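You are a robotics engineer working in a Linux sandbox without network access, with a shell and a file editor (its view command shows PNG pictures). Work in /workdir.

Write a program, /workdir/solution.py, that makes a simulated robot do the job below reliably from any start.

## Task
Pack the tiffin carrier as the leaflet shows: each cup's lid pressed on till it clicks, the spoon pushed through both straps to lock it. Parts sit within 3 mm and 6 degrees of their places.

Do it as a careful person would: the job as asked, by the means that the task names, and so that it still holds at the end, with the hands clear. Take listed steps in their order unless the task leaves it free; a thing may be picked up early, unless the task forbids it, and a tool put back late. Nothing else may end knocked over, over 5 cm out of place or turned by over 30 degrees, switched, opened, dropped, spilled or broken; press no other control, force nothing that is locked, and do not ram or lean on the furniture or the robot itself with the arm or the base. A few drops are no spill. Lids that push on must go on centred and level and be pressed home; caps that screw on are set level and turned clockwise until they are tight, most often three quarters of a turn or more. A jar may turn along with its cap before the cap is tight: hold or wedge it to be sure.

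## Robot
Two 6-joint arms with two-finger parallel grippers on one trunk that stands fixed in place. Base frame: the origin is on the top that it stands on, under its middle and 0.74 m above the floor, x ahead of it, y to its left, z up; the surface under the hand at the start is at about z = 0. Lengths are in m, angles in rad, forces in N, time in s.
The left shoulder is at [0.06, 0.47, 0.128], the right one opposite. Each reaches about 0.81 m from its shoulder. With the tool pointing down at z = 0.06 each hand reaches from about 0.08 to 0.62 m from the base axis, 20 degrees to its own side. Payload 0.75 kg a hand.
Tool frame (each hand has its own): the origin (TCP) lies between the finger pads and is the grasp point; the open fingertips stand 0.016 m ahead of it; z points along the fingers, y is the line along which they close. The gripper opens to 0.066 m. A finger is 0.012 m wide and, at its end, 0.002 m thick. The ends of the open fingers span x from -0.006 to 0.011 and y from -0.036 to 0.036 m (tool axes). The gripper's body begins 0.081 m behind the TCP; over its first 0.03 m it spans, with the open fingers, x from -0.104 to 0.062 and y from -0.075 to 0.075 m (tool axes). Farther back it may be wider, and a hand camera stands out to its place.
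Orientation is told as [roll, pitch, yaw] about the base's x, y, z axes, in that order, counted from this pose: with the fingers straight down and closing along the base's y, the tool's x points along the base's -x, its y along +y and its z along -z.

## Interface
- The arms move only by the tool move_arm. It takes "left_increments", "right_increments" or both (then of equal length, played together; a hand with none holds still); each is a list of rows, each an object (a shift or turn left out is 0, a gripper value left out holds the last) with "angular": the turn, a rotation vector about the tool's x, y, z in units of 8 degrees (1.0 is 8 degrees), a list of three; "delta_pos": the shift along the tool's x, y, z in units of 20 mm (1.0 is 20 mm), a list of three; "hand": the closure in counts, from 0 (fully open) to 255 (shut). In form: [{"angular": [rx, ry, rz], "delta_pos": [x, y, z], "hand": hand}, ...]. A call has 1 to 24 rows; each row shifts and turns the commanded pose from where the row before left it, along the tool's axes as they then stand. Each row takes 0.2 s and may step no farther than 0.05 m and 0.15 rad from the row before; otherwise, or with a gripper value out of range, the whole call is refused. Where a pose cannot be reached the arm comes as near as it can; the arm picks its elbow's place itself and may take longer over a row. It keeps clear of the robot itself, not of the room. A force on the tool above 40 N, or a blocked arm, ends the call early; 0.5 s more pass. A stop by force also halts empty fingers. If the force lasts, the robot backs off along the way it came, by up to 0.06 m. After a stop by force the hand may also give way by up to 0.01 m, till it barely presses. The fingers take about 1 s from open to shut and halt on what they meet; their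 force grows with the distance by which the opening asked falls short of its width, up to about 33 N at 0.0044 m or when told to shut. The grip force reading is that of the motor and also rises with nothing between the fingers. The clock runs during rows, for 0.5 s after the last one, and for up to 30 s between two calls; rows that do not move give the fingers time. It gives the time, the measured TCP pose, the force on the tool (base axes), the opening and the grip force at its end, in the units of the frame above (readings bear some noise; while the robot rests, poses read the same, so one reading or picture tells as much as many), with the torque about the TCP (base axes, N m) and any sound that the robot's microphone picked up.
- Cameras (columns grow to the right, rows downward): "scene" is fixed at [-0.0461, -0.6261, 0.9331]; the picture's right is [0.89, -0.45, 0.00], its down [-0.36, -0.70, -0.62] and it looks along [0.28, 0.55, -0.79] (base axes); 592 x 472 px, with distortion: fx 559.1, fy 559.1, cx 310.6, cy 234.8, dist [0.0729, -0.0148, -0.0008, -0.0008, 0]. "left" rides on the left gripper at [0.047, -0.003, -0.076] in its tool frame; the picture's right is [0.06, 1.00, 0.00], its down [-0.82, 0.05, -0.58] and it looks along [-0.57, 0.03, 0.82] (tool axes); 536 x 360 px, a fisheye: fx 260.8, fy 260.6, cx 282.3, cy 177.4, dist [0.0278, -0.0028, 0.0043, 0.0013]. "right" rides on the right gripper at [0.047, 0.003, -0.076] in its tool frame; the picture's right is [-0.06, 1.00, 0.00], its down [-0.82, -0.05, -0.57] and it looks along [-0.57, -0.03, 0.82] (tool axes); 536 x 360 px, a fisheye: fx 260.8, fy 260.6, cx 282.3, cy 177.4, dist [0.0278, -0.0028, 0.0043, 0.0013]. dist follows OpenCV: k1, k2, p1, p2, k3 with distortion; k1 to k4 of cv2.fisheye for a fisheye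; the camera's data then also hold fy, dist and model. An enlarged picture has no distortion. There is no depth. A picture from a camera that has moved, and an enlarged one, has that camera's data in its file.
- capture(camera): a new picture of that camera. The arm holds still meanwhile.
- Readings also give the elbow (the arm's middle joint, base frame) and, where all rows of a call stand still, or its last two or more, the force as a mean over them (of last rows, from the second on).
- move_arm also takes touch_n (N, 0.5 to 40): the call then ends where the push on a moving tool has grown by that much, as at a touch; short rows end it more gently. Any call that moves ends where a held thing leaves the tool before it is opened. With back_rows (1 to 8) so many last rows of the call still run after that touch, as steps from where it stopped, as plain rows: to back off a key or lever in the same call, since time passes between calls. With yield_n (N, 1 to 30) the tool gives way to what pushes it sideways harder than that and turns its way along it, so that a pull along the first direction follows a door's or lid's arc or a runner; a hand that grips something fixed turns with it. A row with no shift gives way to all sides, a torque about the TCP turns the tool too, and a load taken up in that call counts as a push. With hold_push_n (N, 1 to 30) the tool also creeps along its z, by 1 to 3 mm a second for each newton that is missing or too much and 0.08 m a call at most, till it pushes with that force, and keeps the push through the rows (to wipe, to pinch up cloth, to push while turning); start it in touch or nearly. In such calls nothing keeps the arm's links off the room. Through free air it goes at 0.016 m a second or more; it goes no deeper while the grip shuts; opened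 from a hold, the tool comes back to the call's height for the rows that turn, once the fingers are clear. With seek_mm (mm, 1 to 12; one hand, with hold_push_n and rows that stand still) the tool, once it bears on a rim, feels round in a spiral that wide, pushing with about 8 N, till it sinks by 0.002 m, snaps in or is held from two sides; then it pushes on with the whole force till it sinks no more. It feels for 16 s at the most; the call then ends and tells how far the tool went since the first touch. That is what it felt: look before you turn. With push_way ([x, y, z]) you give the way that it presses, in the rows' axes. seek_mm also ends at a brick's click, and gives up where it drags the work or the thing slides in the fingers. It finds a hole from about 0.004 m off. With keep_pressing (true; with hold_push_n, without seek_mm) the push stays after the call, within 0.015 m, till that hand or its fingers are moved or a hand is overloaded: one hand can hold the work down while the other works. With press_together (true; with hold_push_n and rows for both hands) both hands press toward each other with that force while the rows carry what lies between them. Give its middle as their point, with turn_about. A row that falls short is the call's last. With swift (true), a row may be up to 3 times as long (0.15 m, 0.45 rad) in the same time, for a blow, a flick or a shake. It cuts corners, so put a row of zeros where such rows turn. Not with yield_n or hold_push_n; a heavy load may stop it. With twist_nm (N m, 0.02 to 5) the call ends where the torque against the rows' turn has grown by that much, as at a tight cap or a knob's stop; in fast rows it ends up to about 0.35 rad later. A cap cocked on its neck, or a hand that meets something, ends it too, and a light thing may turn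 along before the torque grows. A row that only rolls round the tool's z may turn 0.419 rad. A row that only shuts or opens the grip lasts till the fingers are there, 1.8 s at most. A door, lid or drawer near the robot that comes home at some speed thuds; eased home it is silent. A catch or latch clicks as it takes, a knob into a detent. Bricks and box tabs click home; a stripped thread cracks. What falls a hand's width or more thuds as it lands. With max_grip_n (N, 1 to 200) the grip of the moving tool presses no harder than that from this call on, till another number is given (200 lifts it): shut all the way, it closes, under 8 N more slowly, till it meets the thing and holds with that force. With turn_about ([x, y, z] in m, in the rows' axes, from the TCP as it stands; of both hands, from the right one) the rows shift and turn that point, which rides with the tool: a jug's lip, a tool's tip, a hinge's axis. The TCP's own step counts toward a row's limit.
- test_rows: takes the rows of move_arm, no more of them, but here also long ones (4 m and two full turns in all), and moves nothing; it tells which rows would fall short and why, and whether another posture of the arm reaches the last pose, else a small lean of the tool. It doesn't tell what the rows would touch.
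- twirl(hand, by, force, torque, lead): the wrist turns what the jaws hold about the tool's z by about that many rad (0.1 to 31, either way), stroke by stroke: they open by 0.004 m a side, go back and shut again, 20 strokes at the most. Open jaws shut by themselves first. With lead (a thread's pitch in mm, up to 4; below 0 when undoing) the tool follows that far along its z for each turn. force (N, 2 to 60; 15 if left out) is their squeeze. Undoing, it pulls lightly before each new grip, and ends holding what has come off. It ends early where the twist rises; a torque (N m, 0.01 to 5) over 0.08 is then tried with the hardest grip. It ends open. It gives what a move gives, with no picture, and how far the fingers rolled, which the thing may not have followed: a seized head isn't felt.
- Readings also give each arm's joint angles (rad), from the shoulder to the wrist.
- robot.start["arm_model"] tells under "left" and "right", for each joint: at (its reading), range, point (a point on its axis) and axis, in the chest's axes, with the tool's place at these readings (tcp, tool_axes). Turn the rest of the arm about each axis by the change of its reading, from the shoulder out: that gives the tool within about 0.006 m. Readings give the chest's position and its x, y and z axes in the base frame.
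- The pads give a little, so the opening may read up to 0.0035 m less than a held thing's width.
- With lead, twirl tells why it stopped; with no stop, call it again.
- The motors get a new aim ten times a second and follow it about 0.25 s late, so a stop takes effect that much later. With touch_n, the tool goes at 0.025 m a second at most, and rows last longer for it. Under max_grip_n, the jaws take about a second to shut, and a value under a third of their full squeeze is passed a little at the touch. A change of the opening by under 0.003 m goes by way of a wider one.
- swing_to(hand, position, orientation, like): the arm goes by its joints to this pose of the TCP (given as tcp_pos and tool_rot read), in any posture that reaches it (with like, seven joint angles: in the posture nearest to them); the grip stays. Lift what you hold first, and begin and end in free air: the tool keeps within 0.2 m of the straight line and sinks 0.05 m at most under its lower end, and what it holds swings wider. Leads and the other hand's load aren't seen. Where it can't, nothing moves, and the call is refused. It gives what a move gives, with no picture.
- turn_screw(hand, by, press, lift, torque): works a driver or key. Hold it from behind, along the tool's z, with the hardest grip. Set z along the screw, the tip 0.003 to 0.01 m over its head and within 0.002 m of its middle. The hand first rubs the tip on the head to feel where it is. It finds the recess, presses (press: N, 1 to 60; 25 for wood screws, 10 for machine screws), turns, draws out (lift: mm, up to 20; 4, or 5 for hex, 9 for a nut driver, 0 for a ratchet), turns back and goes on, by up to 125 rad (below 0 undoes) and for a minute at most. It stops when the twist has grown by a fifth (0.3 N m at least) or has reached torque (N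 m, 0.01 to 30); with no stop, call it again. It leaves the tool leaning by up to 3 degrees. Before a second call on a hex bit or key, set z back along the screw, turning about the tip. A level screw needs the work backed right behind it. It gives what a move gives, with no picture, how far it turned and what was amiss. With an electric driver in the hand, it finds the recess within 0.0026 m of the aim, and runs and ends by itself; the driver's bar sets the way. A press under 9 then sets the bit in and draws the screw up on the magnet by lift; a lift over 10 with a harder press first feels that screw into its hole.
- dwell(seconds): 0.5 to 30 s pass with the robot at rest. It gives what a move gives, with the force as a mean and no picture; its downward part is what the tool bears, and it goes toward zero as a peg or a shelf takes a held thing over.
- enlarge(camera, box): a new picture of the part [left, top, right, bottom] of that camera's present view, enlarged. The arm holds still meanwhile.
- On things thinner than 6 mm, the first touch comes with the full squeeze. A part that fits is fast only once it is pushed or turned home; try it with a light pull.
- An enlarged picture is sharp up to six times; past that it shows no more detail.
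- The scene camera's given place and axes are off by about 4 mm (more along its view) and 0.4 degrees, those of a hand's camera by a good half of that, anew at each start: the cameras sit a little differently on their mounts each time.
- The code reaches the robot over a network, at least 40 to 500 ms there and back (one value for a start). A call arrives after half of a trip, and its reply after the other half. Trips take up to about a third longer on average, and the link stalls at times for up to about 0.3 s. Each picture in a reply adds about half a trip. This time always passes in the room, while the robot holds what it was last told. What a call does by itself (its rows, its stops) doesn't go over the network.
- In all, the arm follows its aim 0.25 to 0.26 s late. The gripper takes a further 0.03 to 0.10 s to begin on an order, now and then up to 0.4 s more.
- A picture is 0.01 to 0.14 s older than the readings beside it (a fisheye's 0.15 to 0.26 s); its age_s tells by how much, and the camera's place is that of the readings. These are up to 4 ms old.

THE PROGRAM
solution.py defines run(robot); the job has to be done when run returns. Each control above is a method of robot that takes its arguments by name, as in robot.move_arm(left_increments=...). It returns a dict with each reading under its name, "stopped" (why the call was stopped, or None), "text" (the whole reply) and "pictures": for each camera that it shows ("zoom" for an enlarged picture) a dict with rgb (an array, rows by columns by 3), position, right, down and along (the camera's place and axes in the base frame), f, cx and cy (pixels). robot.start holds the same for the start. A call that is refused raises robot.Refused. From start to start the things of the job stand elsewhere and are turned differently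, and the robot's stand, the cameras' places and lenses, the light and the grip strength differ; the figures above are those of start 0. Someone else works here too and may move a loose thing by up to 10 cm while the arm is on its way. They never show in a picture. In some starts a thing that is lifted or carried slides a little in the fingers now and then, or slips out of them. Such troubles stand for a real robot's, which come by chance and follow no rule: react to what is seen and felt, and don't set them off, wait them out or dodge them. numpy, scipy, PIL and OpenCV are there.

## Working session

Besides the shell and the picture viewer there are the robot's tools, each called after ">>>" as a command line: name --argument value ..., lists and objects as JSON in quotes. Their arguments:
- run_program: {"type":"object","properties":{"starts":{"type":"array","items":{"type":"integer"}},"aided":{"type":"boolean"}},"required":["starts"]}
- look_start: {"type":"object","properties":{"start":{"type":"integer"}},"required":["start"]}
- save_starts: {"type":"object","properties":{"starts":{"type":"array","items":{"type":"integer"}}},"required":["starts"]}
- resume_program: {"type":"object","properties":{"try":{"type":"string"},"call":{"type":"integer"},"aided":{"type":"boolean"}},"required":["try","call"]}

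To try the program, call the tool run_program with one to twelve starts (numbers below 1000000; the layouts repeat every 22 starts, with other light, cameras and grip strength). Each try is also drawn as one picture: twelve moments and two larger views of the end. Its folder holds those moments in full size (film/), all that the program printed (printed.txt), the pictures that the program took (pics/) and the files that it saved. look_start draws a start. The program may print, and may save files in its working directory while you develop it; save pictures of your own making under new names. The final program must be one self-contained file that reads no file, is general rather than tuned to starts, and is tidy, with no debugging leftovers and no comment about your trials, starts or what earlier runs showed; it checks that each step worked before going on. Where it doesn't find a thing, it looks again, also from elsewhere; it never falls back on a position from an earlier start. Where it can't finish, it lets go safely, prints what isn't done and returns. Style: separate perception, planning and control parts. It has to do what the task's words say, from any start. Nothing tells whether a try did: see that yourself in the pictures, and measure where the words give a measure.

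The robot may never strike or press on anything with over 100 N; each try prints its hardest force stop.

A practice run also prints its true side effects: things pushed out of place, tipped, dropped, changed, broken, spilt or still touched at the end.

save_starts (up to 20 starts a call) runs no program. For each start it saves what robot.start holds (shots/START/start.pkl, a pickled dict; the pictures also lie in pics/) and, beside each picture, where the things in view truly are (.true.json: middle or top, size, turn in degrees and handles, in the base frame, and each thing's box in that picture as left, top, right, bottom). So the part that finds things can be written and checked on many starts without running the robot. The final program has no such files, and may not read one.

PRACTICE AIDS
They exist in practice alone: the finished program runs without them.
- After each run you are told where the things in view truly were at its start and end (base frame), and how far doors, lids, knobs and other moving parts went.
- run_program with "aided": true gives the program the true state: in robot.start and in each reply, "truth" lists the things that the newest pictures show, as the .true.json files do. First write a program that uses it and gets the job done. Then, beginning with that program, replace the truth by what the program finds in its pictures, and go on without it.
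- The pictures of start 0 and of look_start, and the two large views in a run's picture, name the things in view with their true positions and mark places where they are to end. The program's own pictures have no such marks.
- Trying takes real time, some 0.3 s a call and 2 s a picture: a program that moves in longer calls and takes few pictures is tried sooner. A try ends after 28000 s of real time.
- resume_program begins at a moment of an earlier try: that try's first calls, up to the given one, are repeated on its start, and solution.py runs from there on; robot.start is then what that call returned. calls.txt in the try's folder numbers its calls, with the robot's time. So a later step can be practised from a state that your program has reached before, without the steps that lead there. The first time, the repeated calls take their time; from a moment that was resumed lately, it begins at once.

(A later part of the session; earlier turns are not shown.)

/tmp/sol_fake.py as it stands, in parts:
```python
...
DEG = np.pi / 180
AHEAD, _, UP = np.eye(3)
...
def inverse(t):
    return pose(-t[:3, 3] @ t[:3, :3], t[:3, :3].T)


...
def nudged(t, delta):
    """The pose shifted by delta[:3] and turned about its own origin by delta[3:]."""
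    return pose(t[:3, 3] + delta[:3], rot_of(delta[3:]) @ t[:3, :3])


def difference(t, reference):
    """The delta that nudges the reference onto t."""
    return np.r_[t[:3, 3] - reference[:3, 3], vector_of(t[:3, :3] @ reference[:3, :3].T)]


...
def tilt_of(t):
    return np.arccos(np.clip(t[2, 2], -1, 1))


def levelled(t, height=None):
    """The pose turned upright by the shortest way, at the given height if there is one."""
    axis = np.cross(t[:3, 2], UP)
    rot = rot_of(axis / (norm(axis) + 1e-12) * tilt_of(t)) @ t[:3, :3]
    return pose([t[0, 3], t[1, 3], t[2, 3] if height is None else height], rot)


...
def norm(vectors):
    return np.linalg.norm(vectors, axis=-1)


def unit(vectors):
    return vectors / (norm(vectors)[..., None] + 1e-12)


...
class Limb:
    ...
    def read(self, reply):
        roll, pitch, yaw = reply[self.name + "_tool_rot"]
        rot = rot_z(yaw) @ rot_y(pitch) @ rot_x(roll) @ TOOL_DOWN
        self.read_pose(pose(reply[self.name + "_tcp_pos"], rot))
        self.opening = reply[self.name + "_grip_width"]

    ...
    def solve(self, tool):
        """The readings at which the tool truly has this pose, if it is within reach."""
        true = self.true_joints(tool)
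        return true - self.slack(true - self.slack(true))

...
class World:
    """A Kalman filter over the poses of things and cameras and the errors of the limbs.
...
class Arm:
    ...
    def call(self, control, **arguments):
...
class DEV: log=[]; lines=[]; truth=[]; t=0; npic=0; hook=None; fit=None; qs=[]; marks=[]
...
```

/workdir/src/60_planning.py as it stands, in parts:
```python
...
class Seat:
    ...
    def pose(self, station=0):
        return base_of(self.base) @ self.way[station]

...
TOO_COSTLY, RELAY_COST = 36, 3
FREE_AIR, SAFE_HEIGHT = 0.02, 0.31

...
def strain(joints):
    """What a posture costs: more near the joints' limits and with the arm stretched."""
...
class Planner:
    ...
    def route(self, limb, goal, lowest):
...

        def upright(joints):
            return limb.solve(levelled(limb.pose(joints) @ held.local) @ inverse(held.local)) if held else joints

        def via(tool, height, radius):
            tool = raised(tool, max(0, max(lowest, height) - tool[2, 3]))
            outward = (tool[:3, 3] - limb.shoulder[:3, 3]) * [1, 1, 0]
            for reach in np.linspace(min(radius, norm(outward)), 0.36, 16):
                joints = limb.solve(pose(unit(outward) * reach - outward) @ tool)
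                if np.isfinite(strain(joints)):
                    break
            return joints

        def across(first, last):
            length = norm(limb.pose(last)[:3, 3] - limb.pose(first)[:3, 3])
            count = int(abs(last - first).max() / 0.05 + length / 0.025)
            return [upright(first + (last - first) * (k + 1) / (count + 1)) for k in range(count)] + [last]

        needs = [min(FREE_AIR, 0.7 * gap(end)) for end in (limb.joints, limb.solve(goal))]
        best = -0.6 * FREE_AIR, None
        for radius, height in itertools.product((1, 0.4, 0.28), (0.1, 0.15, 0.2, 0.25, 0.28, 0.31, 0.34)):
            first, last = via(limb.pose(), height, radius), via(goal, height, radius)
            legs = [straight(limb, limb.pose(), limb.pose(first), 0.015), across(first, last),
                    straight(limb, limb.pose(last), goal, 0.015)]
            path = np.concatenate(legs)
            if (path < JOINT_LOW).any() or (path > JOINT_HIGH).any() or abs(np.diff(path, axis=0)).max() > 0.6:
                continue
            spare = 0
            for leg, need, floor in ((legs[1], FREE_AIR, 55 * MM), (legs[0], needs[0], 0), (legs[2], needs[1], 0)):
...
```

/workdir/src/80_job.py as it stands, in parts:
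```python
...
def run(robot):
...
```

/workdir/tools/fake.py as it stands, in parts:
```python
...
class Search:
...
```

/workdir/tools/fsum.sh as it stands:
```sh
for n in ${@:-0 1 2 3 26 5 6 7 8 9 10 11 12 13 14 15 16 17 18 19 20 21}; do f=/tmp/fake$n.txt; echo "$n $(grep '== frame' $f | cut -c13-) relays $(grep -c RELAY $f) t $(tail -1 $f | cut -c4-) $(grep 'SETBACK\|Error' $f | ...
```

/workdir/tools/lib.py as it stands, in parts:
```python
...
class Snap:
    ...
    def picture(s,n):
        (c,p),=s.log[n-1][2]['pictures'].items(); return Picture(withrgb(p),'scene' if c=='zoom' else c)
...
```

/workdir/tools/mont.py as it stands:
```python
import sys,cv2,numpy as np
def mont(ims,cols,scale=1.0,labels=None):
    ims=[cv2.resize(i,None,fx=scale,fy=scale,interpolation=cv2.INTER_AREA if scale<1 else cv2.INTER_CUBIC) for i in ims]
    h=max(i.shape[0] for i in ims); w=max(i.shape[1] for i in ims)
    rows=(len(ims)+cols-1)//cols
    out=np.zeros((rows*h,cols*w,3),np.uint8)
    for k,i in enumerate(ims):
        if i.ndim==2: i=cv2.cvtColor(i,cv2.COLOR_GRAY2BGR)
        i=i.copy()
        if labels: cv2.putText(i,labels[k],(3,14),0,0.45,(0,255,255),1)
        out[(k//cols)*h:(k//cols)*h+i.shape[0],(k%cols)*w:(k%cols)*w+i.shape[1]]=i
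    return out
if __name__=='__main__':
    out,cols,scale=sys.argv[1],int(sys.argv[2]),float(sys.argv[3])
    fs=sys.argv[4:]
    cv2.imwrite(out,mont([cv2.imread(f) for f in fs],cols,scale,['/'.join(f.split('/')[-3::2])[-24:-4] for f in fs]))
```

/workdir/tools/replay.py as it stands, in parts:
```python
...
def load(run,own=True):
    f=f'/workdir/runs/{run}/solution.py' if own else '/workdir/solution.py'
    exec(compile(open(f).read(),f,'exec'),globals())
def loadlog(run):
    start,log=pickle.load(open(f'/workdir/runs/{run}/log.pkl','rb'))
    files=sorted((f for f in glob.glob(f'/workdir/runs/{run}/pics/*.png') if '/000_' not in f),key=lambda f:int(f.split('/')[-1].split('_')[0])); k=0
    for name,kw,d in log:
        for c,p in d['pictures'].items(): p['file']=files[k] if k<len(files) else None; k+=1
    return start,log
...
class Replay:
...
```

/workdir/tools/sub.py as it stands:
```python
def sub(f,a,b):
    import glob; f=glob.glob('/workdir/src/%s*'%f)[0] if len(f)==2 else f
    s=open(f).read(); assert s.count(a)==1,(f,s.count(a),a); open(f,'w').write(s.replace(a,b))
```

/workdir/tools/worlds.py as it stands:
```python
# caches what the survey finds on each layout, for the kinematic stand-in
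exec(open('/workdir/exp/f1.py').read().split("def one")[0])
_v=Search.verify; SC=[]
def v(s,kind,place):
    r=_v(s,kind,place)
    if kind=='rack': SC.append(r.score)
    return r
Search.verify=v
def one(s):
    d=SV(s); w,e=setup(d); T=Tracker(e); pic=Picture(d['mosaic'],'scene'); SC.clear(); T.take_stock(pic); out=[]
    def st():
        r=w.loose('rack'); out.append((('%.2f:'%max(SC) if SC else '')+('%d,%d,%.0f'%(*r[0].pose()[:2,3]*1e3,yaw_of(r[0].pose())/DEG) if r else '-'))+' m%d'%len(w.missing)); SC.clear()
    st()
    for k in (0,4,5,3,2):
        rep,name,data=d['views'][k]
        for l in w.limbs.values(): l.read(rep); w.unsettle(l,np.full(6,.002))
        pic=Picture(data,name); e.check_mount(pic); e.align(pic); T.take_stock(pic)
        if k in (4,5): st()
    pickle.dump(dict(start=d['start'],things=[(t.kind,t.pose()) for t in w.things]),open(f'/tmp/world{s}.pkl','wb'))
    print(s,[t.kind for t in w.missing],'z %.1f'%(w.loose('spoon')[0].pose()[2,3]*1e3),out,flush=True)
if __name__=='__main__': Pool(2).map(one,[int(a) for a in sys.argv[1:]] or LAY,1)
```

```bash
cd /workdir && export OMP_NUM_THREADS=1 OPENBLAS_NUM_THREADS=1 && python3 - <<'EOF'
exec(open('tools/sub.py').read())
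s=open('src/60_planning.py').read(); a=s.index('        def upright(joints):'); b=s.index('        def across(first, last):')
s=s[:a]+'''        def upright(joints):
            if held is None or held.kind in ("lid", "spoon"):
                return joints
            place = limb.pose(joints) @ held.local
            excess = 1 - MOST_TILT / max(MOST_TILT, tilt_of(place))
            return limb.solve(nudged(place, excess * difference(levelled(place), place)) @ inverse(held.local))

        def via(tool, height, radius):
            """The tool drawn up and in as far as that is easy; for the rest the whole arm tips back."""
            outward = (tool[:3, 3] - limb.shoulder[:3, 3]) * [1, 1, 0]
            shift = UP * max(0, max(lowest, height) - tool[2, 3]) - unit(outward) * max(0, norm(outward) - radius)
            for share in np.linspace(1, 0, 11):
                joints = limb.solve(pose(share * shift) @ tool)
                if strain(joints) < 4:
                    break
            return joints - np.eye(6)[1] * min(0.5, (1 - share) * shift[2] / norm(outward))

'''+s[b:]
open('src/60_planning.py','w').write(s)
sub('60','(1, 0.4, 0.28)','(1, 0.5, 0.4, 0.28)')
sub('60','FREE_AIR, SAFE_HEIGHT = 0.02, 0.31','FREE_AIR, SAFE_HEIGHT, MOST_TILT = 0.02, 0.31, 8 * DEG')
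EOF
python3 tools/worlds.py 7 18 19 20 1 17 | cut -c1-150; tools/build.sh; time python3 tools/fake.py; bash tools/fsum.sh
```

```text
18 [] z 14.5 ['-0.04:- m1', '0.06:207,-585,-0 m0', '207,-585,-0 m0']
7 [] z 13.4 ['-0.15:- m2', '0.11:215,-473,-0 m1', '215,-473,-0 m1']
20 [] z 16.4 ['-0.23:- m1', '0.06:206,-471,-0 m0', '206,-471,-0 m0']
19 [] z 13.7 ['-0.19:- m1', '0.12:211,-476,1 m0', '211,-475,0 m0']
17 ['rack'] z 16.8 ['-0.19:- m1', '-0.05:- m1', '-0.23:- m1']
1 ['rack'] z 13.3 ['-0.14:- m1', '-0.10:- m1', '-0.21:- m1']
2182 solution.py
pickle cup: no arm can bring the pickle cup to its place
pickle cup: no arm can bring the pickle cup to its place
pickle cup: no arm can bring the pickle cup to its place
pickle cup: no arm can bring the pickle cup to its place
pickle cup: no arm can bring the pickle cup to its place
pickle cup: no arm can bring the pickle cup to its place
pickle cup: no arm can bring the pickle cup to its place
pickle cup: no arm can bring the pickle cup to its place
pickle cup: no arm can bring the pickle cup to its place
pickle cup: no arm can bring the pickle cup to its place
pickle cup: no arm can bring the pickle cup to its place
pickle cup: no arm can bring the pickle cup to its place
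pickle cup: no arm can bring the pickle cup to its place
pickle cup: no arm can bring the pickle cup to its place
pickle cup: no arm can bring the pickle cup to its place
pickle cup: no arm can bring the pickle cup to its place
pickle cup: no arm can bring the pickle cup to its place
pickle cup: no arm can bring the pickle cup to its place
Not finished: the pickle cup could not be brought to its place. Not packed: pickle cup, lid, lid, lid, empty tier, chutney cup, chutney cup, chutney cup, lid, lid, lid, cover, spoon.
0  frame [370. 164.] 13 relays 6 t   1233 cpu 30 
1  frame [362.  55.] 87 relays 4 t   1289 cpu 42 
2  frame [376. 152.] 81 relays 5 t   1186 cpu 31 
3  frame [347. 288.] 69 relays 1 t    935 cpu 23 
26  frame [375. 248.] 75 relays 3 t   1085 cpu 27 
5  frame [371. 100.] 83 relays 6 t   1278 cpu 36 
6  frame [184. 151.] 79 relays 4 t   1150 cpu 42 
7  frame [385. 103.] 68 relays 8 t   1356 cpu 44 
8  frame [385. 269.] -54 relays 2 t   1021 cpu 24 
9  frame [400. 204.] -87 relays 2 t   1019 cpu 29 
10  frame [370. 127.] -84 relays 6 t   1264 cpu 37 
11  frame [428. 278.] 20 relays 0 t    231 cpu 9  18 no arm can bring the pickle c 
12  frame [201. 301.] 9 relays 1 t    916 cpu 23 
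13  frame [354. 150.] 80 relays 5 t   1193 cpu 32 
14  frame [381. 226.] 87 relays 2 t   1028 cpu 26 
15  frame [363. 229.] -81 relays 2 t   1000 cpu 23 
16  frame [476. 287.] -68 relays 2 t   1003 cpu 28 
17  frame [389.  78.] -86 relays 9 t   1520 cpu 55 
18  frame [347. 121.] -87 relays 8 t   1397 cpu 42 
19  frame [367. 137.] 63 relays 4 t   1141 cpu 31 
20  frame [273. 150.] 4 relays 2 t   1020 cpu 30 
21  frame [185. 319.] 3 relays 1 t    912 cpu 23 
real	6m5.511s
user	11m27.687s
sys	0m0.325s
```

>>> run_program --starts '[65,56,47,66]' --aided true

```text
start 65: the program ran to its end; ended at 1177 s after 838 calls; force stops 0; side effects: none; picture: runs/017_start65/film.png
truly, at the start (base frame, m): tiffin frame middle [0.18, 0.315, 0.102], turned -177.0 degrees; rice tier middle [0.327, 0.548, 0.031], turned -108.0 degrees; empty tier middle [0.501, 0.441, 0.031], turned 94.0 degrees; pickle cup middle [0.341, 0.362, 0.016], turned 162.0 degrees; pickle cup middle [0.41, 0.107, 0.016], turned -135.0 degrees; pickle cup middle [0.33, 0.231, 0.016], turned -167.0 degrees; empty tier middle [0.569, 0.705, 0.031], turned 119.0 degrees; chutney cup middle [0.418, 0.017, 0.016], turned -3.0 degrees; chutney cup middle [0.212, 0.136, 0.016], turned 177.0 degrees; chutney cup middle [0.424, 0.258, 0.016], turned -145.0 degrees; tiffin cover middle [0.365, 0.779, 0.025], turned 28.0 degrees; locking spoon middle [0.5, 0.048, 0.013], turned -90.0 degrees; cup lid middle [0.119, 0.057, 0.01], turned -178.0 degrees; cup lid middle [0.286, 0.044, 0.01], turned -125.0 degrees; cup lid middle [0.547, 0.232, 0.01], turned 157.0 degrees; cup lid middle [0.415, -0.079, 0.01], turned -160.0 degrees
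truly, at the end (base frame, m): tiffin frame middle [0.18, 0.315, 0.102], turned -177.0 degrees; rice tier middle [0.18, 0.315, 0.036], turned -177.0 degrees; empty tier middle [0.181, 0.315, 0.092], turned -176.0 degrees; empty tier middle [0.18, 0.316, 0.148], turned -177.0 degrees; tiffin cover middle [0.18, 0.316, 0.198], turned 3.0 degrees; locking spoon middle [0.553, 0.015, 0.002], turned -159.0 degrees; parts board middle [0.33, -0.825, 0.008], turned -90.0 degrees; outer burner cap middle [0.367, -0.825, 0.023], turned -90.0 degrees
spoon: the fingers missed it
spoon: the fingers missed it
spoon: the fingers missed it
spoon: it is not where it was
spoon: the fingers missed it
spoon: the fingers missed it
spoon: the fingers missed it
spoon: the fingers missed it
spoon: no arm can bring the spoon to its place
spoon: no arm can bring the spoon to its place
spoon: no arm can bring the spoon to its place
spoon: no arm can bring the spoon to its place
spoon: no arm can bring the spoon to its place
spoon: no arm can bring the spoon to its place
spoon: no arm can bring the spoon to its place
spoon: no arm can bring the spoon to its place
spoon: no arm can bring the spoon to its place
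Not finished: the spoon could not be brought to its place. Not packed: spoon.

start 56: the program ran to its end; ended at 1057 s after 812 calls; force stops 0; side effects: none; picture: runs/017_start56/film.png
truly, at the start (base frame, m): tiffin frame middle [0.197, 0.304, 0.102], turned 10.0 degrees; rice tier middle [0.252, 0.537, 0.031], turned -86.0 degrees; empty tier middle [0.446, 0.546, 0.031], turned -88.0 degrees; pickle cup middle [0.24, 0.118, 0.016], turned -32.0 degrees; pickle cup middle [0.285, 0.014, 0.016], turned 52.0 degrees; pickle cup middle [0.502, 0.351, 0.016], turned 90.0 degrees; empty tier middle [0.544, 0.723, 0.031], turned 8.0 degrees; chutney cup middle [0.395, -0.002, 0.016], turned -98.0 degrees; chutney cup middle [0.417, 0.151, 0.016], turned 5.0 degrees; chutney cup middle [0.367, 0.386, 0.016], turned -91.0 degrees; tiffin cover middle [0.316, 0.795, 0.025], turned -111.0 degrees; locking spoon middle [0.513, 0.021, 0.013], turned -88.0 degrees; cup lid middle [0.088, 0.086, 0.01], turned -55.0 degrees; cup lid middle [0.464, 0.235, 0.01], turned 132.0 degrees; cup lid middle [0.337, 0.116, 0.01], turned 66.0 degrees; cup lid middle [0.194, 0.011, 0.01], turned -115.0 degrees
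truly, at the end (base frame, m): tiffin frame middle [0.197, 0.304, 0.102], turned 10.0 degrees; rice tier middle [0.197, 0.303, 0.036], turned -170.0 degrees; empty tier middle [0.197, 0.303, 0.092], turned -170.0 degrees; empty tier middle [0.197, 0.303, 0.148], turned 10.0 degrees; tiffin cover middle [0.197, 0.304, 0.198], turned -170.0 degrees; locking spoon middle [0.169, 0.299, 0.182], turned -170.0 degrees; parts board middle [0.33, -0.825, 0.008], turned -90.0 degrees; outer burner cap middle [0.367, -0.825, 0.023], turned -90.0 degrees
empty tier: its lugs are elsewhere than they seemed
pickle cup: it is not where it was
spoon: the fingers missed it
spoon: it is not where it was

start 47: the program ran to its end; ended at 460 s after 321 calls; force stops 0; side effects: none; picture: runs/017_start47/film.png
truly, at the start (base frame, m): tiffin frame middle [0.346, 0.289, 0.102], turned 69.0 degrees; rice tier middle [0.269, 0.53, 0.031], turned -72.0 degrees; empty tier middle [0.465, 0.478, 0.031], turned 8.0 degrees; pickle cup middle [0.178, 0.176, 0.016], turned 20.0 degrees; pickle cup middle [0.268, 0.15, 0.016], turned -91.0 degrees; pickle cup middle [0.491, 0.307, 0.016], turned -55.0 degrees; empty tier middle [0.549, 0.724, 0.031], turned 51.0 degrees; chutney cup middle [0.174, 0.274, 0.016], turned -29.0 degrees; chutney cup middle [0.294, 0.035, 0.016], turned 75.0 degrees; chutney cup middle [0.417, 0.134, 0.016], turned 115.0 degrees; tiffin cover middle [0.28, 0.726, 0.025], turned -156.0 degrees; locking spoon middle [0.541, 0.073, 0.013], turned -95.0 degrees; cup lid middle [0.243, -0.079, 0.01], turned 1.0 degrees; cup lid middle [0.447, 0.044, 0.01], turned 69.0 degrees; cup lid middle [0.465, -0.074, 0.01], turned -99.0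 degrees; cup lid middle [0.07, 0.11, 0.01], turned -105.0 degrees
truly, at the end (base frame, m): tiffin frame middle [0.346, 0.289, 0.102], turned 69.0 degrees; rice tier middle [0.346, 0.29, 0.036], turned -112.0 degrees; empty tier middle [0.346, 0.29, 0.092], turned -111.0 degrees; pickle cup middle [0.178, 0.176, 0.016], turned 20.0 degrees; pickle cup middle [0.352, 0.257, 0.083], turned -155.0 degrees; pickle cup middle [0.315, 0.302, 0.083], turned -108.0 degrees; empty tier middle [0.549, 0.724, 0.031], turned 51.0 degrees; chutney cup middle [0.174, 0.274, 0.016], turned -29.0 degrees; chutney cup middle [0.294, 0.035, 0.016], turned 75.0 degrees; chutney cup middle [0.417, 0.134, 0.016], turned 115.0 degrees; tiffin cover middle [0.28, 0.726, 0.025], turned -156.0 degrees; locking spoon middle [0.541, 0.073, 0.013], turned -95.0 degrees; cup lid middle [0.243, -0.079, 0.01], turned 1.0 degrees; cup lid middle [0.447, 0.044, 0.01], turned 69.0 degrees; cup lid middle [0.465, -0.074, 0.01], turned -99.0 degrees; cup lid middle [0.07, 0.11, 0.01], turned -105.0 degrees
Not finished: the pickle cup is nowhere to be seen. Not packed: pickle cup, lid, lid, lid, empty tier, chutney cup, chutney cup, chutney cup, lid, lid, lid, cover, spoon.

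start 66: the program ran to its end; ended at 1631 s after 1133 calls; force stops 0; side effects: none; picture: runs/017_start66/film.png
truly, at the start (base frame, m): tiffin frame middle [0.367, 0.162, 0.102], turned -167.0 degrees; rice tier middle [0.141, 0.313, 0.031], turned -17.0 degrees; empty tier middle [0.326, 0.339, 0.031], turned -1.0 degrees; pickle cup middle [0.153, 0.007, 0.016], turned 91.0 degrees; pickle cup middle [0.082, -0.138, 0.016], turned -6.0 degrees; pickle cup middle [0.146, 0.118, 0.016], turned 99.0 degrees; empty tier middle [0.541, 0.535, 0.031], turned -83.0 degrees; chutney cup middle [0.437, 0.024, 0.016], turned -26.0 degrees; chutney cup middle [0.344, -0.158, 0.016], turned 4.0 degrees; chutney cup middle [0.408, -0.066, 0.016], turned -105.0 degrees; tiffin cover middle [0.317, 0.519, 0.025], turned -70.0 degrees; locking spoon middle [0.5, -0.152, 0.013], turned -90.0 degrees; cup lid middle [0.101, -0.257, 0.01], turned -63.0 degrees; cup lid middle [0.19, -0.112, 0.01], turned 3.0 degrees; cup lid middle [0.6, -0.248, 0.01], turned 70.0 degrees; cup lid middle [0.238, 0.009, 0.01], turned -177.0 degrees
truly, at the end (base frame, m): tiffin frame middle [0.368, 0.162, 0.102], turned -167.0 degrees; rice tier middle [0.367, 0.162, 0.036], turned -167.0 degrees; empty tier middle [0.367, 0.162, 0.092], turned 13.0 degrees; empty tier middle [0.368, 0.162, 0.148], turned -167.0 degrees; tiffin cover middle [0.368, 0.163, 0.198], turned -167.0 degrees; locking spoon middle [0.5, -0.152, 0.013], turned -90.0 degrees; cooker tank middle [0.37, -0.74, 0.057], turned -90.0 degrees; priming dish middle [0.367, -0.937, 0.015], turned -90.0 degrees; cooker leg middle [0.21, -0.527, 0.106], turned -102.0 degrees; parts board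 middle [0.33, -1.025, 0.008], turned -90.0 degrees; pump plunger middle [0.215, -0.574, 0.046], turned -90.0 degrees; outer burner cap middle [0.367, -1.025, 0.023], turned -90.0 degrees
spoon: it is not where it was
spoon: it is not where it was
spoon: the fingers missed it
spoon: the fingers missed it
spoon: the fingers missed it
spoon: the fingers missed it
spoon: the fingers missed it
spoon: the fingers missed it
spoon: the fingers missed it
spoon: the fingers missed it
spoon: the fingers missed it
spoon: it is not where it was
spoon: the fingers missed it
spoon: the fingers missed it
spoon: there is no free way for the arm
Not finished: the spoon could not be brought to its place. Not packed: spoon.
```

```bash
cd /workdir; for r in 66 65 56; do echo "=== $r"; f=runs/017_start$r/dev.txt; n=$(grep -n "plan spoon" $f | head -1 | cut -d: -f1); tail -n +$n $f | grep "spoon\|grip\|SETB\|mv" | head -$([ $r = 66 ] && echo 42 || echo 30) | sed 's/dq \[[^]]*\]//' | tr -s ' ' | cut -c1-150; done
```

```text
=== 66
912 1222 == plan spoon at [-109. -292.] by right cost 6.5/0.0 w 13 lean -0 RELAY [300. -0.] cpu 3
915 1233 mv l [300 470 311] miss [0.1 0. 1. ] F [2.6, -0.8, 1.9]
918 1244 mv r [-109 -352 311] miss [-0.3 -0.4 1.4] F [-2.8, 0.5, 0.5]
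920 1248 mv r [-109 -351 95] miss [-0. 0.1 1.4] F [1.8, 0.6, -2.3]
921 1250 grip 66.0 -> 65.7 0.1
922 1250 see spoon True n 123 q r44/r42/r45 sur 1 [ 0.2 -0.5 -0. ] [-0. 0. 0.] err far
923 1252 mv r [-108 -351 51] miss [0.4 0.8 0.4] F [4.5, -0.5, -2.6]
924 1252 see spoon False n 169 q r39/r40/r40 sur 1 [0. 0. 0.] [0. 0. 0.] err far
925 1252 see spoon False n 92 q s28/s30 sur 1 [0. 0. 0.] [0. 0. 0.] err far
925 1252 ** SETBACK it is not where it was
927 1252 == plan spoon at [-111. -172.] by right cost 5.7/0.0 w 13 lean -0 RELAY [300. -0.] cpu 3
928 1261 mv r [-109 -350 152] miss [ 0.2 -0.3 1.4] F [-0.5, 1.4, -1.2]
930 1264 mv r [-112 -231 100] miss [-1.3 -0.5 0.4] F [0.9, -1.7, -1.2]
931 1265 grip 66.0 -> 65.7 0.1
932 1265 see spoon False n 143 q r40/r39/r40 sur 1 [0. 0. 0.] [0. 0. 0.] err far
933 1265 see spoon False n 178 q s39/s41 sur 4 [0. 0. 0.] [0. 0. 0.] err far
933 1265 ** SETBACK it is not where it was
935 1265 == plan spoon at [-104. 82.] by left cost 9.1/4.0 w 13 lean 0 cpu 2
939 1283 mv r [ 59 -881 309] miss [-0.6 -0.5 -0.6] F [-0.3, -1.1, -0.2]
943 1298 mv l [-39 209 100] miss [-0.4 0.9 -0.1] F [1.8, 4.8, -3.3]
946 1303 mv l [-103 30 92] miss [ 4. 6.5 -0. ] F [4.2, 8.3, -4.7]
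947 1303 see spoon True n 141 q l51/l51/l52 sur 1 [-1.1 -2.9 2.8] [ 0. -0. 0.1] err far
948 1306 mv l [-109 21 51] miss [-0.8 -0.1 -1. ] F [2.0, 5.1, -4.6]
949 1306 see spoon True n 287 q l34/l47/l53 sur 191 [8.4 0.5 0.3] [-0. -0. 0.2] err far
950 1307 mv l [-103 21 51] miss [-3.7 -0.4 1.3] F [3.4, 8.0, -3.2]
951 1309 mv l [-103 20 52] miss [-3.3 -0.8 1.6] F [1.7, 1.4, -2.6]
952 1310 mv l [-103 20 52] miss [-3.2 -1.3 2. ] F [-3.2, -6.5, 0.9]
953 1311 mv l [-103 20 52] miss [-3.1 -1. 2.1] F [3.9, 6.9, -2.7]
954 1313 mv l [-102 21 51] miss [-2.4 -0.6 1.3] F [4.6, 6.3, -2.8]
955 1314 mv l [-101 21 26] miss [-1.7 -0.2 -2.5] F [2.8, 6.6, -2.7]
956 1316 mv l [-101 20 26] miss [-1.6 -1.2 0.8] F [2.7, 2.0, -1.4]
957 1317 mv l [-101 21 25] miss [-1.3 -0.2 0.4] F [4.7, 9.1, -3.5]
958 1318 mv l [-101 20 26] miss [-0.9 -1. 1.2] F [1.4, 0.3, -1.2]
959 1319 mv l [-101 20 26] miss [-1.5 -1. 1.4] F [0.6, 0.5, -0.3]
960 1320 mv l [-102 20 26] miss [-1.8 -1.1 1.3] F [1.5, 1.1, -1.7]
961 1322 grip 0.0 -> 0.0 15.2
962 1324 grip 40.0 -> 40.0 0.0
962 1324 ** SETBACK the fingers missed it
962 1324 == plan spoon at [-97. 80.] by left cost 9.6/5.5 w 13 lean 0 cpu 2
964 1328 mv l [-105 17 51] miss [-3.3 -3.5 4.3] F [-0.9, -0.7, -2.5]
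966 1333 mv l [-34 207 100] miss [0.6 0.4 0. ] F [-4.5, -5.4, 3.3]
969 1337 mv l [-91 32 96] miss [ 9.7 10.7 1.4] F [-3.0, -5.8, 0.3]
=== 65
733 964 == plan spoon at [500. 60.] by right cost 7.8/2.5 w 13 lean -38 RELAY [300. -0.] cpu 3
736 976 mv l [299 469 309] miss [-0.5 -0.5 -1. ] F [-1.2, -0.3, -3.8]
739 986 mv r [482 -20 305] miss [ 0.5 1.2 -1.3] F [7.1, 6.0, 3.5]
741 991 mv r [501 -7 103] miss [ 0.9 -0.3 3.4] F [-10.9, -7.8, -2.3]
742 992 grip 66.0 -> 66.1 0.0
743 992 see spoon True n 105 q r80/r82 sur 18 [ 5.8 -2.5 -0.1] [-0. -0. 0.3] err [ 5.5 9.2 -0.1] yaw 0.5 tilt 0.0/0
744 994 mv r [506 -10 52] miss [-0.1 -1. -4.6] F [12.2, 8.2, -0.7]
745 994 see spoon True n 140 q r86/r91 sur 11 [ 1.3 -3.7 -0.2] [-0. -0. -0.] err [ 6.7 5.5 -0.3] yaw 0.5 tilt 0.0/0
746 996 mv r [507 -13 52] miss [-0.5 -0.1 -2.5] F [9.6, 5.9, -0.9]
747 998 mv r [507 -12 33] miss [-0.6 0.6 0.3] F [6.9, 5.2, -1.3]
748 999 mv r [507 -13 29] miss [-0.2 0.2 -0.6] F [6.9, 4.4, -0.4]
749 1000 grip 0.0 -> 9.9 20.0
750 1002 grip 40.0 -> 40.0 0.1
750 1002 ** SETBACK the fingers missed it
750 1002 == plan spoon at [507. 53.] by right cost 8.0/2.5 w 13 lean -38 RELAY [300. -0.] cpu 4
751 1008 mv r [507 -13 70] miss [-0.2 0. 1. ] F [-8.6, -4.7, -1.9]
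753 1010 mv r [507 -13 99] miss [-0.4 -0. -1.4] F [-6.0, -3.7, -4.6]
754 1012 grip 66.0 -> 65.8 0.1
755 1012 see spoon True n 120 q r88/r94 sur 5 [-0.9 6.7 -0. ] [-0. -0. 0.4] err [ 6.2 4.8 -0.3] yaw 0.9 tilt 0.0/0
756 1015 mv r [507 -6 56] miss [ 0.2 0.3 -0.7] F [-2.6, -0.9, -2.3]
757 1015 see spoon True n 136 q r91/r90 sur 2 [ 0. 0.9 -0. ] [-0. -0. -0.1] err [ 6.2 5.7 -0.4] yaw 0.9 tilt 0.0/0
758 1017 mv r [508 -5 33] miss [0.4 0.4 0.6] F [4.8, 4.2, -2.0]
759 1018 mv r [507 -5 31] miss [0.2 0.2 1.1] F [-5.9, -3.8, -2.6]
760 1020 grip 0.0 -> 0.0 16.0
761 1022 grip 40.0 -> 40.0 0.1
761 1022 ** SETBACK the fingers missed it
761 1022 == plan spoon at [506. 61.] by right cost 8.2/2.5 w 13 lean -38 RELAY [300. -0.] cpu 3
762 1027 mv r [507 -7 70] miss [ 0.4 -0.9 -0.5] F [-8.5, -6.0, -4.2]
764 1030 mv r [507 -6 98] miss [ 0.2 -0.5 -2.4] F [-10.3, -7.4, -5.2]
765 1032 grip 66.0 -> 66.1 0.1
=== 56
703 894 == plan spoon at [507. 15.] by right cost 8.0/1.9 w 13 lean -28 RELAY [300. -0.] cpu 3
706 906 mv l [300 470 310] miss [-0. -0.4 -0.3] F [2.1, -0.6, -0.5]
709 916 mv r [489 -63 308] miss [-0.4 0.5 1.9] F [6.2, 6.0, 3.6]
711 920 mv r [511 -50 102] miss [ 1. -0.7 0.3] F [8.9, 5.5, 1.8]
712 921 grip 66.0 -> 65.9 0.1
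713 921 see spoon True n 125 q r87/r88 sur 5 [ 0.4 -0.2 -0.3] [-0. -0. -0.1] err [-5.8 -5.9 1.6] yaw 0.3 tilt 0.0/0
714 924 mv r [509 -49 57] miss [-0.4 -0. -1.8] F [-5.9, -3.1, -2.5]
715 924 see spoon True n 191 q r92/r87 sur 5 [ 0.1 -0.1 -0.2] [ 0. -0. -0.] err [-5.7 -5.9 1.4] yaw 0.3 tilt 0.0/0
716 926 mv r [511 -49 35] miss [0.7 0.3 0.4] F [4.0, 3.2, -1.1]
717 928 mv r [510 -50 30] miss [ 0.1 -0.6 -1. ] F [-7.2, -4.7, -2.1]
718 929 grip 0.0 -> 0.0 25.6
719 930 grip 40.0 -> 40.0 0.0
719 930 ** SETBACK the fingers missed it
719 930 == plan spoon at [507. 15.] by right cost 8.1/1.9 w 13 lean -28 RELAY [300. -0.] cpu 3
720 935 mv r [509 -50 68] miss [-0.8 -0.3 -3.1] F [21.9, 16.3, 1.3]
722 938 mv r [510 -50 102] miss [ 0.4 -0.3 0.1] F [10.2, 7.2, 1.0]
723 939 grip 66.0 -> 65.9 0.1
724 939 see spoon False n 124 q r36/r36/r36 sur 6 [0. 0. 0.] [0. 0. 0.] err [-22.4 -6.9 1.3] yaw 24.3 tilt 0.0/0
725 939 see spoon False n 334 q s35/s35 sur 10 [0. 0. 0.] [0. 0. 0.] err [-22.4 -6.9 1.3] yaw 24.3 tilt 0.0/0
725 939 ** SETBACK it is not where it was
726 939 == plan spoon at [524. 17.] by right cost 7.3/1.9 w 13 lean -28 RELAY [300. -0.] cpu 3
728 947 mv r [500 -43 98] miss [-0.2 -0.2 -2.2] F [-0.7, 0.0, -3.0]
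729 948 grip 66.0 -> 65.9 0.2
730 948 see spoon True n 124 q r91/r93 sur 1 [-0.1 -0.1 -0.3] [-0. 0. 0.1] err [-5.6 -4.8 -2.3] yaw 0.0 tilt 0.0/0
731 950 mv r [500 -43 56] miss [-0.6 -0.2 1.2] F [-1.7, -1.8, -1.9]
732 950 see spoon True n 180 q r93/r94 sur 1 [ 0. -0.1 -0.1] [ 0. -0. 0.] err [-5.6 -4.9 -2.5] yaw 0.0 tilt 0.0/0
733 952 mv r [500 -42 32] miss [-0.3 1. 1.6] F [-2.9, -2.6, -0.9]
734 954 mv r [501 -43 28] miss [ 0.6 -0. 0.4] F [11.6, 9.3, 0.9]
735 955 grip 0.0 -> 11.3 32.0
736 957 mv r [500 -43 66] miss [-0.3 -0.5 -2. ] F [10.5, 9.0, -0.7]
```

```bash
cd /workdir && f=runs/017_start56/dev.txt; awk '$1>=736' $f | grep "spoon\|grip\|SETB\|!!" | grep -v "see spoon" | tr -s ' ' | cut -c1-150; awk '$1>=752 && $1<=775' $f | grep "mv\|see spoon" | sed 's/dq \[[^]]*\]//' | tr -s ' '| cut -c1-140; echo; awk '$1>=761' runs/017_start65/dev.txt | grep "grip 0\|plan" | tr -s ' ' | cut -c1-100; cat > tools/pics.py <<'EOF'
# pics.py RUN cols scale call...
import sys
exec(open('/workdir/tools/replay.py').read())
start,log=loadlog(sys.argv[1]); ns=[int(a) for a in sys.argv[4:]]
def g(n):
    im=cv2.imread(list(log[n-1][2]['pictures'].values())[0]['file']); return np.clip(im*min(2.5,220/np.percentile(im,98)),0,255).astype(np.uint8)
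cv2.imwrite('/tmp/a.png',mont([g(n) for n in ns],int(sys.argv[2]),float(sys.argv[3]),[str(n) for n in ns]))
EOF
python3 tools/pics.py 017_start56 3 0.9 713 715 724 725 732 737
```

```text
741 963 AT spoon True [ -0.6 2.7 133.4] [-0.7 -0.1 -0.7] tip [ 178.2 -337.6 133.5]
744 967 AT spoon True [-0.5 -1.1 44.5] [-0.2 0.1 0.1] tip [ 176.9 -332. 44.9]
747 970 AT spoon True [-0.4 -0.1 7.4] [-0.5 0.1 -0. ] tip [ 175.8 -333.1 7.9]
750 972 AT spoon True [-0.1 -0.8 2.9] [-0.7 -0. 0. ] tip [ 175.5 -332.1 3.1]
753 976 grip 36.0 -> 36.4 0.1
756 978 AT spoon True [-0.4 -0.6 3. ] [-0.7 -0.2 -0.1] tip [ 175.6 -332.8 2.8]
756 978 == plan spoon at [302. 2.] by left cost 1.0/0.0 w 13 lean 1 cpu 0
763 999 grip 66.0 -> 65.8 0.0
769 1006 grip 0.0 -> 12.6 31.5
776 1016 AT spoon True [187.5 0.3 110.3] [-1.2 0.3 -0.1] tip [-95.6 -0.7 295.9]
779 1021 AT spoon True [184.9 -1.2 0.4] [-0.1 -0. 0.1] tip [-94.2 1.3 185.3]
782 1024 AT spoon True [162.6 -0. 0.1] [-0.8 0.1 0.1] tip [-71.9 0.1 185.1]
785 1027 AT spoon True [152.2 -0.3 -0.1] [-0.7 0. -0. ] tip [-61.5 0.3 184.6]
788 1029 AT spoon True [135. -0.3 -0.3] [-0.8 -0.3 -0. ] tip [-44.3 0.3 183.6]
791 1033 AT spoon True [90.1 -0.5 0.9] [-0.4 0.1 -0.1] tip [ 0.6 0.3 185.1]
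794 1036 AT spoon True [44.9 0.7 0.5] [ 0.4 -0.1 0.1] tip [ 45.8 -0.5 183.9]
797 1039 AT spoon True [30.4 -0.6 0.6] [ 0.4 0.1 -0.3] tip [ 60.3 0.1 184.1]
800 1042 AT spoon True [20.2 -0.1 0.4] [0.4 0. 0.2] tip [ 70.5 0.5 183.7]
803 1044 AT spoon True [8.4 0.5 1. ] [ 0.3 -0.2 0.2] tip [ 82.3 -0. 183.7]
806 1046 AT spoon True [0.3 0. 0.2] [ 0. -0. 0.3] tip [ 90.3 0.6 183.2]
807 1048 grip 36.0 -> 35.6 0.1
810 1051 AT spoon True [-1.1 0.1 0.9] [0.5 0.9 0.3] tip [ 91.8 0.6 185.8]
754 978 mv r [229 0 65] miss [-0.6 -0.3 -1. ] F [1.0, 8.7, 0.1]
756 978 see spoon True n 162 109 q r96/r97/s100/s100 sur 0 1 [ 0.4 -0. -0.3] [ 0.1 0.3 -0.1] err [-6.6 -6.4 1.8] yaw -0.1 tilt 1.7/1
760 992 mv r [ 62 -880 311] miss [2.1 0.1 0.7] F [0.4, -15.0, 13.3]
762 998 mv l [245 1 101] miss [ 1.3 -0.6 1.2] F [4.2, -9.7, 0.6]
764 999 see spoon True n 152 q l90/l90 sur 1 [ 0.2 0.1 -0. ] [ 0. 0. -0.] err [-5.1 -5.2 -1.1] yaw -0.2 tilt 1.3/1
765 1002 mv l [243 2 42] miss [-0.4 0.2 -2.2] F [5.6, -13.0, -0.6]
766 1002 see spoon True n 225 q l84/l85 sur 0 [-0. 0. 0.] [-0. 0. -0.] err [-5.1 -5.2 -1.1] yaw -0.2 tilt 1.3/1
767 1004 mv l [243 2 21] miss [-0.6 -0.1 0.2] F [-3.5, 8.0, -3.5]
768 1005 mv l [243 2 18] miss [-0.1 -0.3 0.2] F [-4.1, 10.8, -3.5]
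770 1008 mv l [243 1 59] miss [-0. -0.4 1. ] F [3.5, -8.9, -0.3]
771 1008 see spoon True n 210 q l91/l89 sur 0 [-0.3 -0.4 0.6] [-0.2 0.2 0.1] err [-4.6 -5. 0.6] yaw -0.2 tilt 1.5/1
774 1016 mv l [-78 254 310] miss [-1. -0.7 -0.3] F [-4.0, -4.8, 2.5]

761 1022 == plan spoon at [506. 61.] by right cost 8.2/2.5 w 13 lean -38 RELAY [300. -0.] cpu 3
773 1040 grip 0.0 -> 0.0 15.6
774 1042 == plan spoon at [510. 61.] by right cost 8.3/2.5 w 13 lean -38 RELAY [300. -0.] cpu 3
781 1052 == plan spoon at [548. 43.] by right cost 24.4/7.4 w 13 lean -26 RELAY [300. -0.] cpu 3
792 1072 grip 0.0 -> 1.7 19.7
793 1073 == plan spoon at [548. 43.] by right cost 24.5/7.4 w 13 lean -26 RELAY [300. -0.] cpu 3
803 1091 grip 0.0 -> 0.0 13.6
804 1093 == plan spoon at [559. 21.] by right cost 15.4/3.3 w 13 lean -50 RELAY [300. -0.] cpu 5
820 1122 grip 0.0 -> 0.0 16.0
821 1124 == plan spoon at [556. 24.] by right cost 24.7/6.5 w 13 lean -14 RELAY [300. -0.] cpu 3
832 1144 grip 0.0 -> 0.0 15.6
```

View /tmp/a.png

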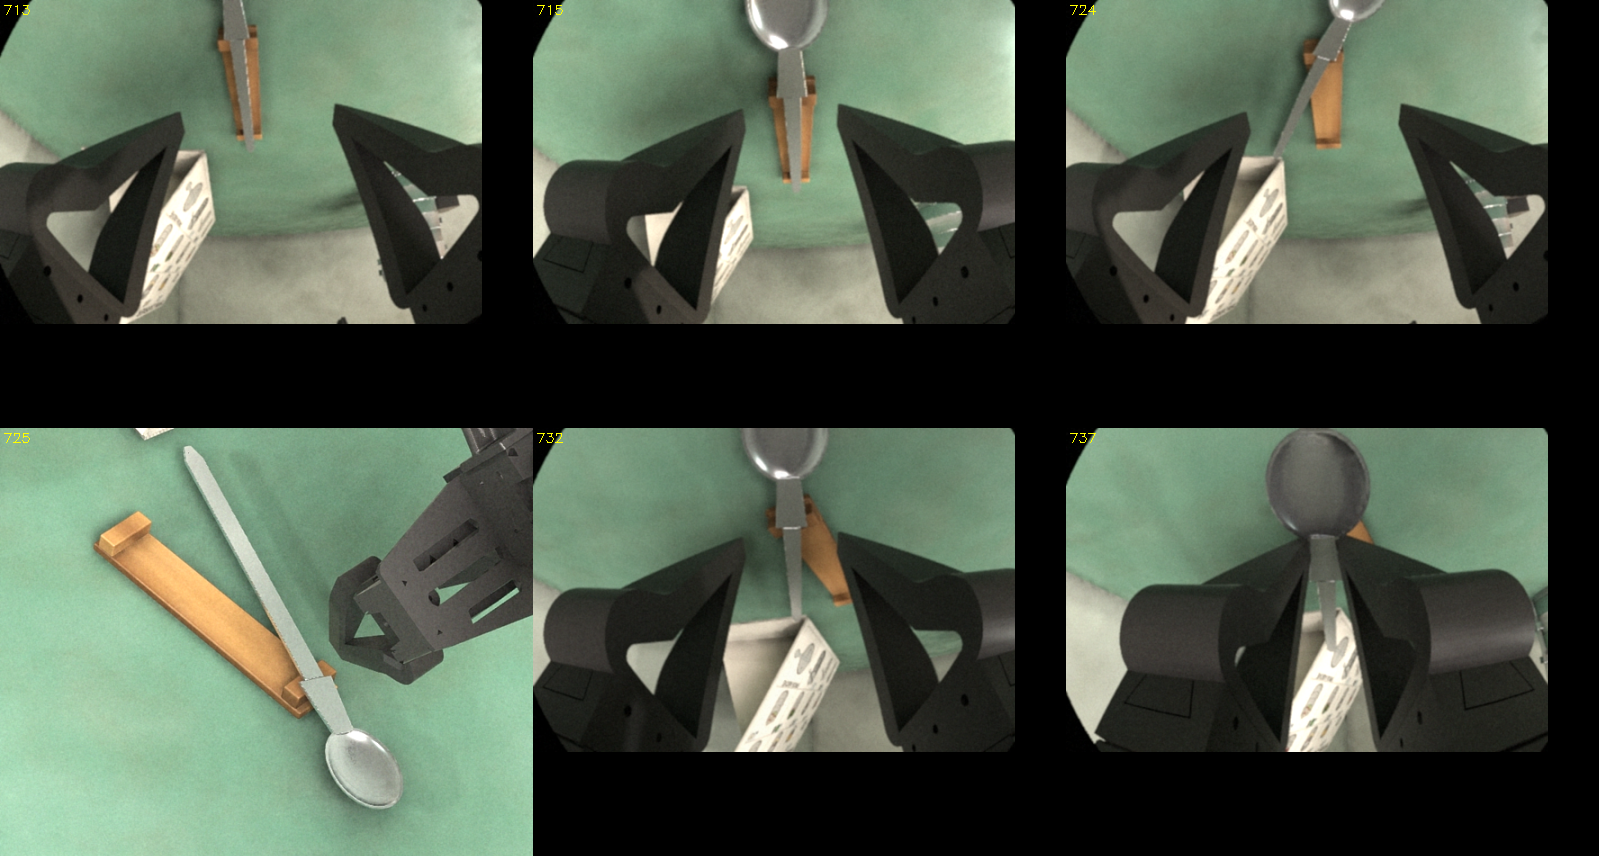

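```bash
cd /workdir && export OMP_NUM_THREADS=1 OPENBLAS_NUM_THREADS=1 && cat > exp/q1.py <<'EOF'
import sys
exec(open('/workdir/tools/replay.py').read()); load('017_start66')
from multiprocessing import Pool
OUT=[]
_f=World.find
def f(s,thing,place,doubt):
    _f(s,thing,place,doubt)
    if thing.kind==K[0]: OUT.append('%d FIND %s %s'%(len(DEV.log),thing.kind,(place[:2,3]*1e3).round()))
World.find=f
_v=Search.verify; K=[0]
def v(s,kind,place):
    r=_v(s,kind,place)
    if kind==K[0] and (r.score>-.15 or kind!='spoon'): OUT.append('%d   %s %s %.2f n%s'%(len(DEV.log),s.picture.camera,(place[:2,3]*1e3).round(),r.score,r.fit and len(r.fit.samples)))
    return r
Search.verify=v
def one(a):
    OUT.clear(); K[0]=a[1]; DEV.log=[]; DEV.lines=[]
    try: run(Replay(f'017_start{a[0]}',a[2]))
    except Halt: pass
    print(a,'\n'.join(OUT[:40]))
Pool(2).map(one,[(66,'spoon',30),(47,'pickle cup',45),(56,'pickle cup',30)],1)
EOF
python3 exp/q1.py; grep -n "SETBACK" -B4 runs/017_start56/dev.txt | head -14 | cut -c1-150; grep "see spoon" runs/017_start66/dev.txt | head -12 | cut -c1-120; grep "== plan" runs/017_start56/dev.txt | cut -c1-100 | head -8
```

```text
(47, 'pickle cup', 45) 14   scene [269. 150.] 0.34 n50
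14   scene [495. 306.] 0.40 n85
14   scene [495. 306.] 0.40 n85
14 FIND pickle cup [495. 306.]
14   scene [268. 149.] 0.34 n50
14 FIND pickle cup [268. 149.]
17   left [496. 302.] -1.00 nNone
17   left [487. 314.] -0.22 n51
24   right [ 802. -460.] -0.06 n61
28   left [501. 298.] -1.00 nNone
28   left [485. 302.] -0.30 n54
31   left [498. 298.] -1.00 nNone
39   left [498. 300.] -1.00 nNone
39   left [484. 316.] -0.17 n57
43   right [196. 138.] -0.16 n29
43   right [181. 166.] -1.00 nNone
(66, 'spoon', 30) 14   scene [-118. -294.] 0.19 n262
14   scene [-111.  361.] -0.13 n100
14   scene [774.  70.] -0.09 n131
14   scene [-114. -293.] 0.19 n174
14 FIND spoon [-114. -293.]
(56, 'pickle cup', 30) 14   scene [276.  12.] 0.44 n109
14   scene [231. 116.] 0.44 n108
14   scene [493. 350.] 0.38 n91
14   scene [216. 100.] -0.15 n110
14   scene [471. 327.] -0.28 n94
14   scene [230. 116.] 0.44 n108
14 FIND pickle cup [230. 116.]
14   scene [275.  10.] 0.44 n109
14 FIND pickle cup [275.  10.]
14   scene [493. 349.] 0.38 n91
14 FIND pickle cup [493. 349.]
76- 80   110   grip 66.0 -> 65.9 0.1
77- 81   110    fit left mount n 196 q 0.81 sur 0 [ 0.   0.  -0.  -1.5  0.8  0.1]
78- 81   110    fit left align n 429 q 0.80 sur 1 [ 0.5 -0.4  0.9  1.   0.1 -0.9]
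79- 81   110    see empty tier True n 192 q l76/l76 sur 1 [ 0.2 -0.1  0. ] [ 0.  0. -0.] err [-5.6 -5.3  0. ] yaw -27.7 tilt 0.0/0
80: 81   110 ** SETBACK its lugs are elsewhere than they seemed
--
152-138   174    see lid True n 19 q l79/l95 sur 5 [-0.  -0.1  0. ] [ 0. -0. -0.] err [-6.7 -6.   0. ] tilt 0.0/0
153-139   177   mv l [257 125  67] miss [ 0.8  0.3 -0.3] dq [ 3.8  2.9 -3.7 -4.7  4.9  9.6] F [1.5, -4.7, -0.7]
154-140   177    see pickle cup False n 172 q l2/l16/l21 sur 92 [0. 0. 0.] [0. 0. 0.] err [ 47.1 -26.4  -0.1] tilt 0.0/0
155-141   177    see pickle cup False n 229 q s9/s12 sur 38 [0. 0. 0.] [0. 0. 0.] err [ 47.1 -26.4  -0.1] tilt 0.0/0
156:141   177 ** SETBACK it is not where it was
--
1071-716   926   mv r [511 -49  35] miss [0.7 0.3 0.4] dq [ 0.3  3.6 -8.8 -3.6  5.   4.6] F [4.0, 3.2, -1.1]
1072-717   928   mv r [510 -50  30] miss [ 0.1 -0.6 -1. ] dq [ 0.2 -1.   4.5 -3.5 -4.4  1.2] F [-7.2, -4.7, -2.1]
922  1250    see spoon True n 123 q r44/r42/r45 sur 1 [ 0.2 -0.5 -0. ] [-0.  0.  0.] err far
924  1252    see spoon False n 169 q r39/r40/r40 sur 1 [0. 0. 0.] [0. 0. 0.] err far
925  1252    see spoon False n 92 q s28/s30 sur 1 [0. 0. 0.] [0. 0. 0.] err far
932  1265    see spoon False n 143 q r40/r39/r40 sur 1 [0. 0. 0.] [0. 0. 0.] err far
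933  1265    see spoon False n 178 q s39/s41 sur 4 [0. 0. 0.] [0. 0. 0.] err far
947  1303    see spoon True n 141 q l51/l51/l52 sur 1 [-1.1 -2.9  2.8] [ 0.  -0.   0.1] err far
949  1306    see spoon True n 287 q l34/l47/l53 sur 191 [8.4 0.5 0.3] [-0.  -0.   0.2] err far
970  1337    see spoon False n 147 q l35/l32/l48 sur 2 [0. 0. 0.] [0. 0. 0.] err far
971  1337    see spoon True n 250 q s42/s42 sur 1 [0.2 0.2 0.1] [ 0.  -0.   0.2] err far
973  1340    see spoon True n 288 q l49/l49/l56 sur 1 [ 0.1  0.4 -0.3] [ 0.  -0.  -0.1] err far
988  1364    see spoon True n 123 q l51 sur 0 [-11.6   2.1   0.7] [ 0.   0.  -0.5] err far
990  1366    see spoon True n 289 q l49 sur 0 [9.6 1.4 0.5] [-0.  -0.   0.4] err far
 21    36 == plan rice tier at [245. 533.] by left cost 0.4/0.0 w 3 lean 0 cpu 0
 74    98 == plan empty tier at [440. 541.] by left cost 0.4/0.0 w 3 lean -0 cpu 0
 81   110 == plan empty tier at [440. 541.] by left cost 0.4/0.0 w 3 lean -0 cpu 0
132   164 == plan pickle cup at [234. 114.] by left cost 3.4/0.8 w 3 lean -12 cpu 1
143   177 == plan pickle cup at [180. 134.] by left cost 3.5/1.8 w 3 lean 12 cpu 1
181   221 == plan pickle cup at [279.   9.] by left cost 2.6/1.6 w 3 lean -24 cpu 1
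218   270 == plan pickle cup at [497. 347.] by left cost 3.2/1.6 w 3 lean -24 cpu 1
257   322 == plan lid at [331. 110.] by left cost 1.1/0.0 w 12 lean 0 cpu 0
```

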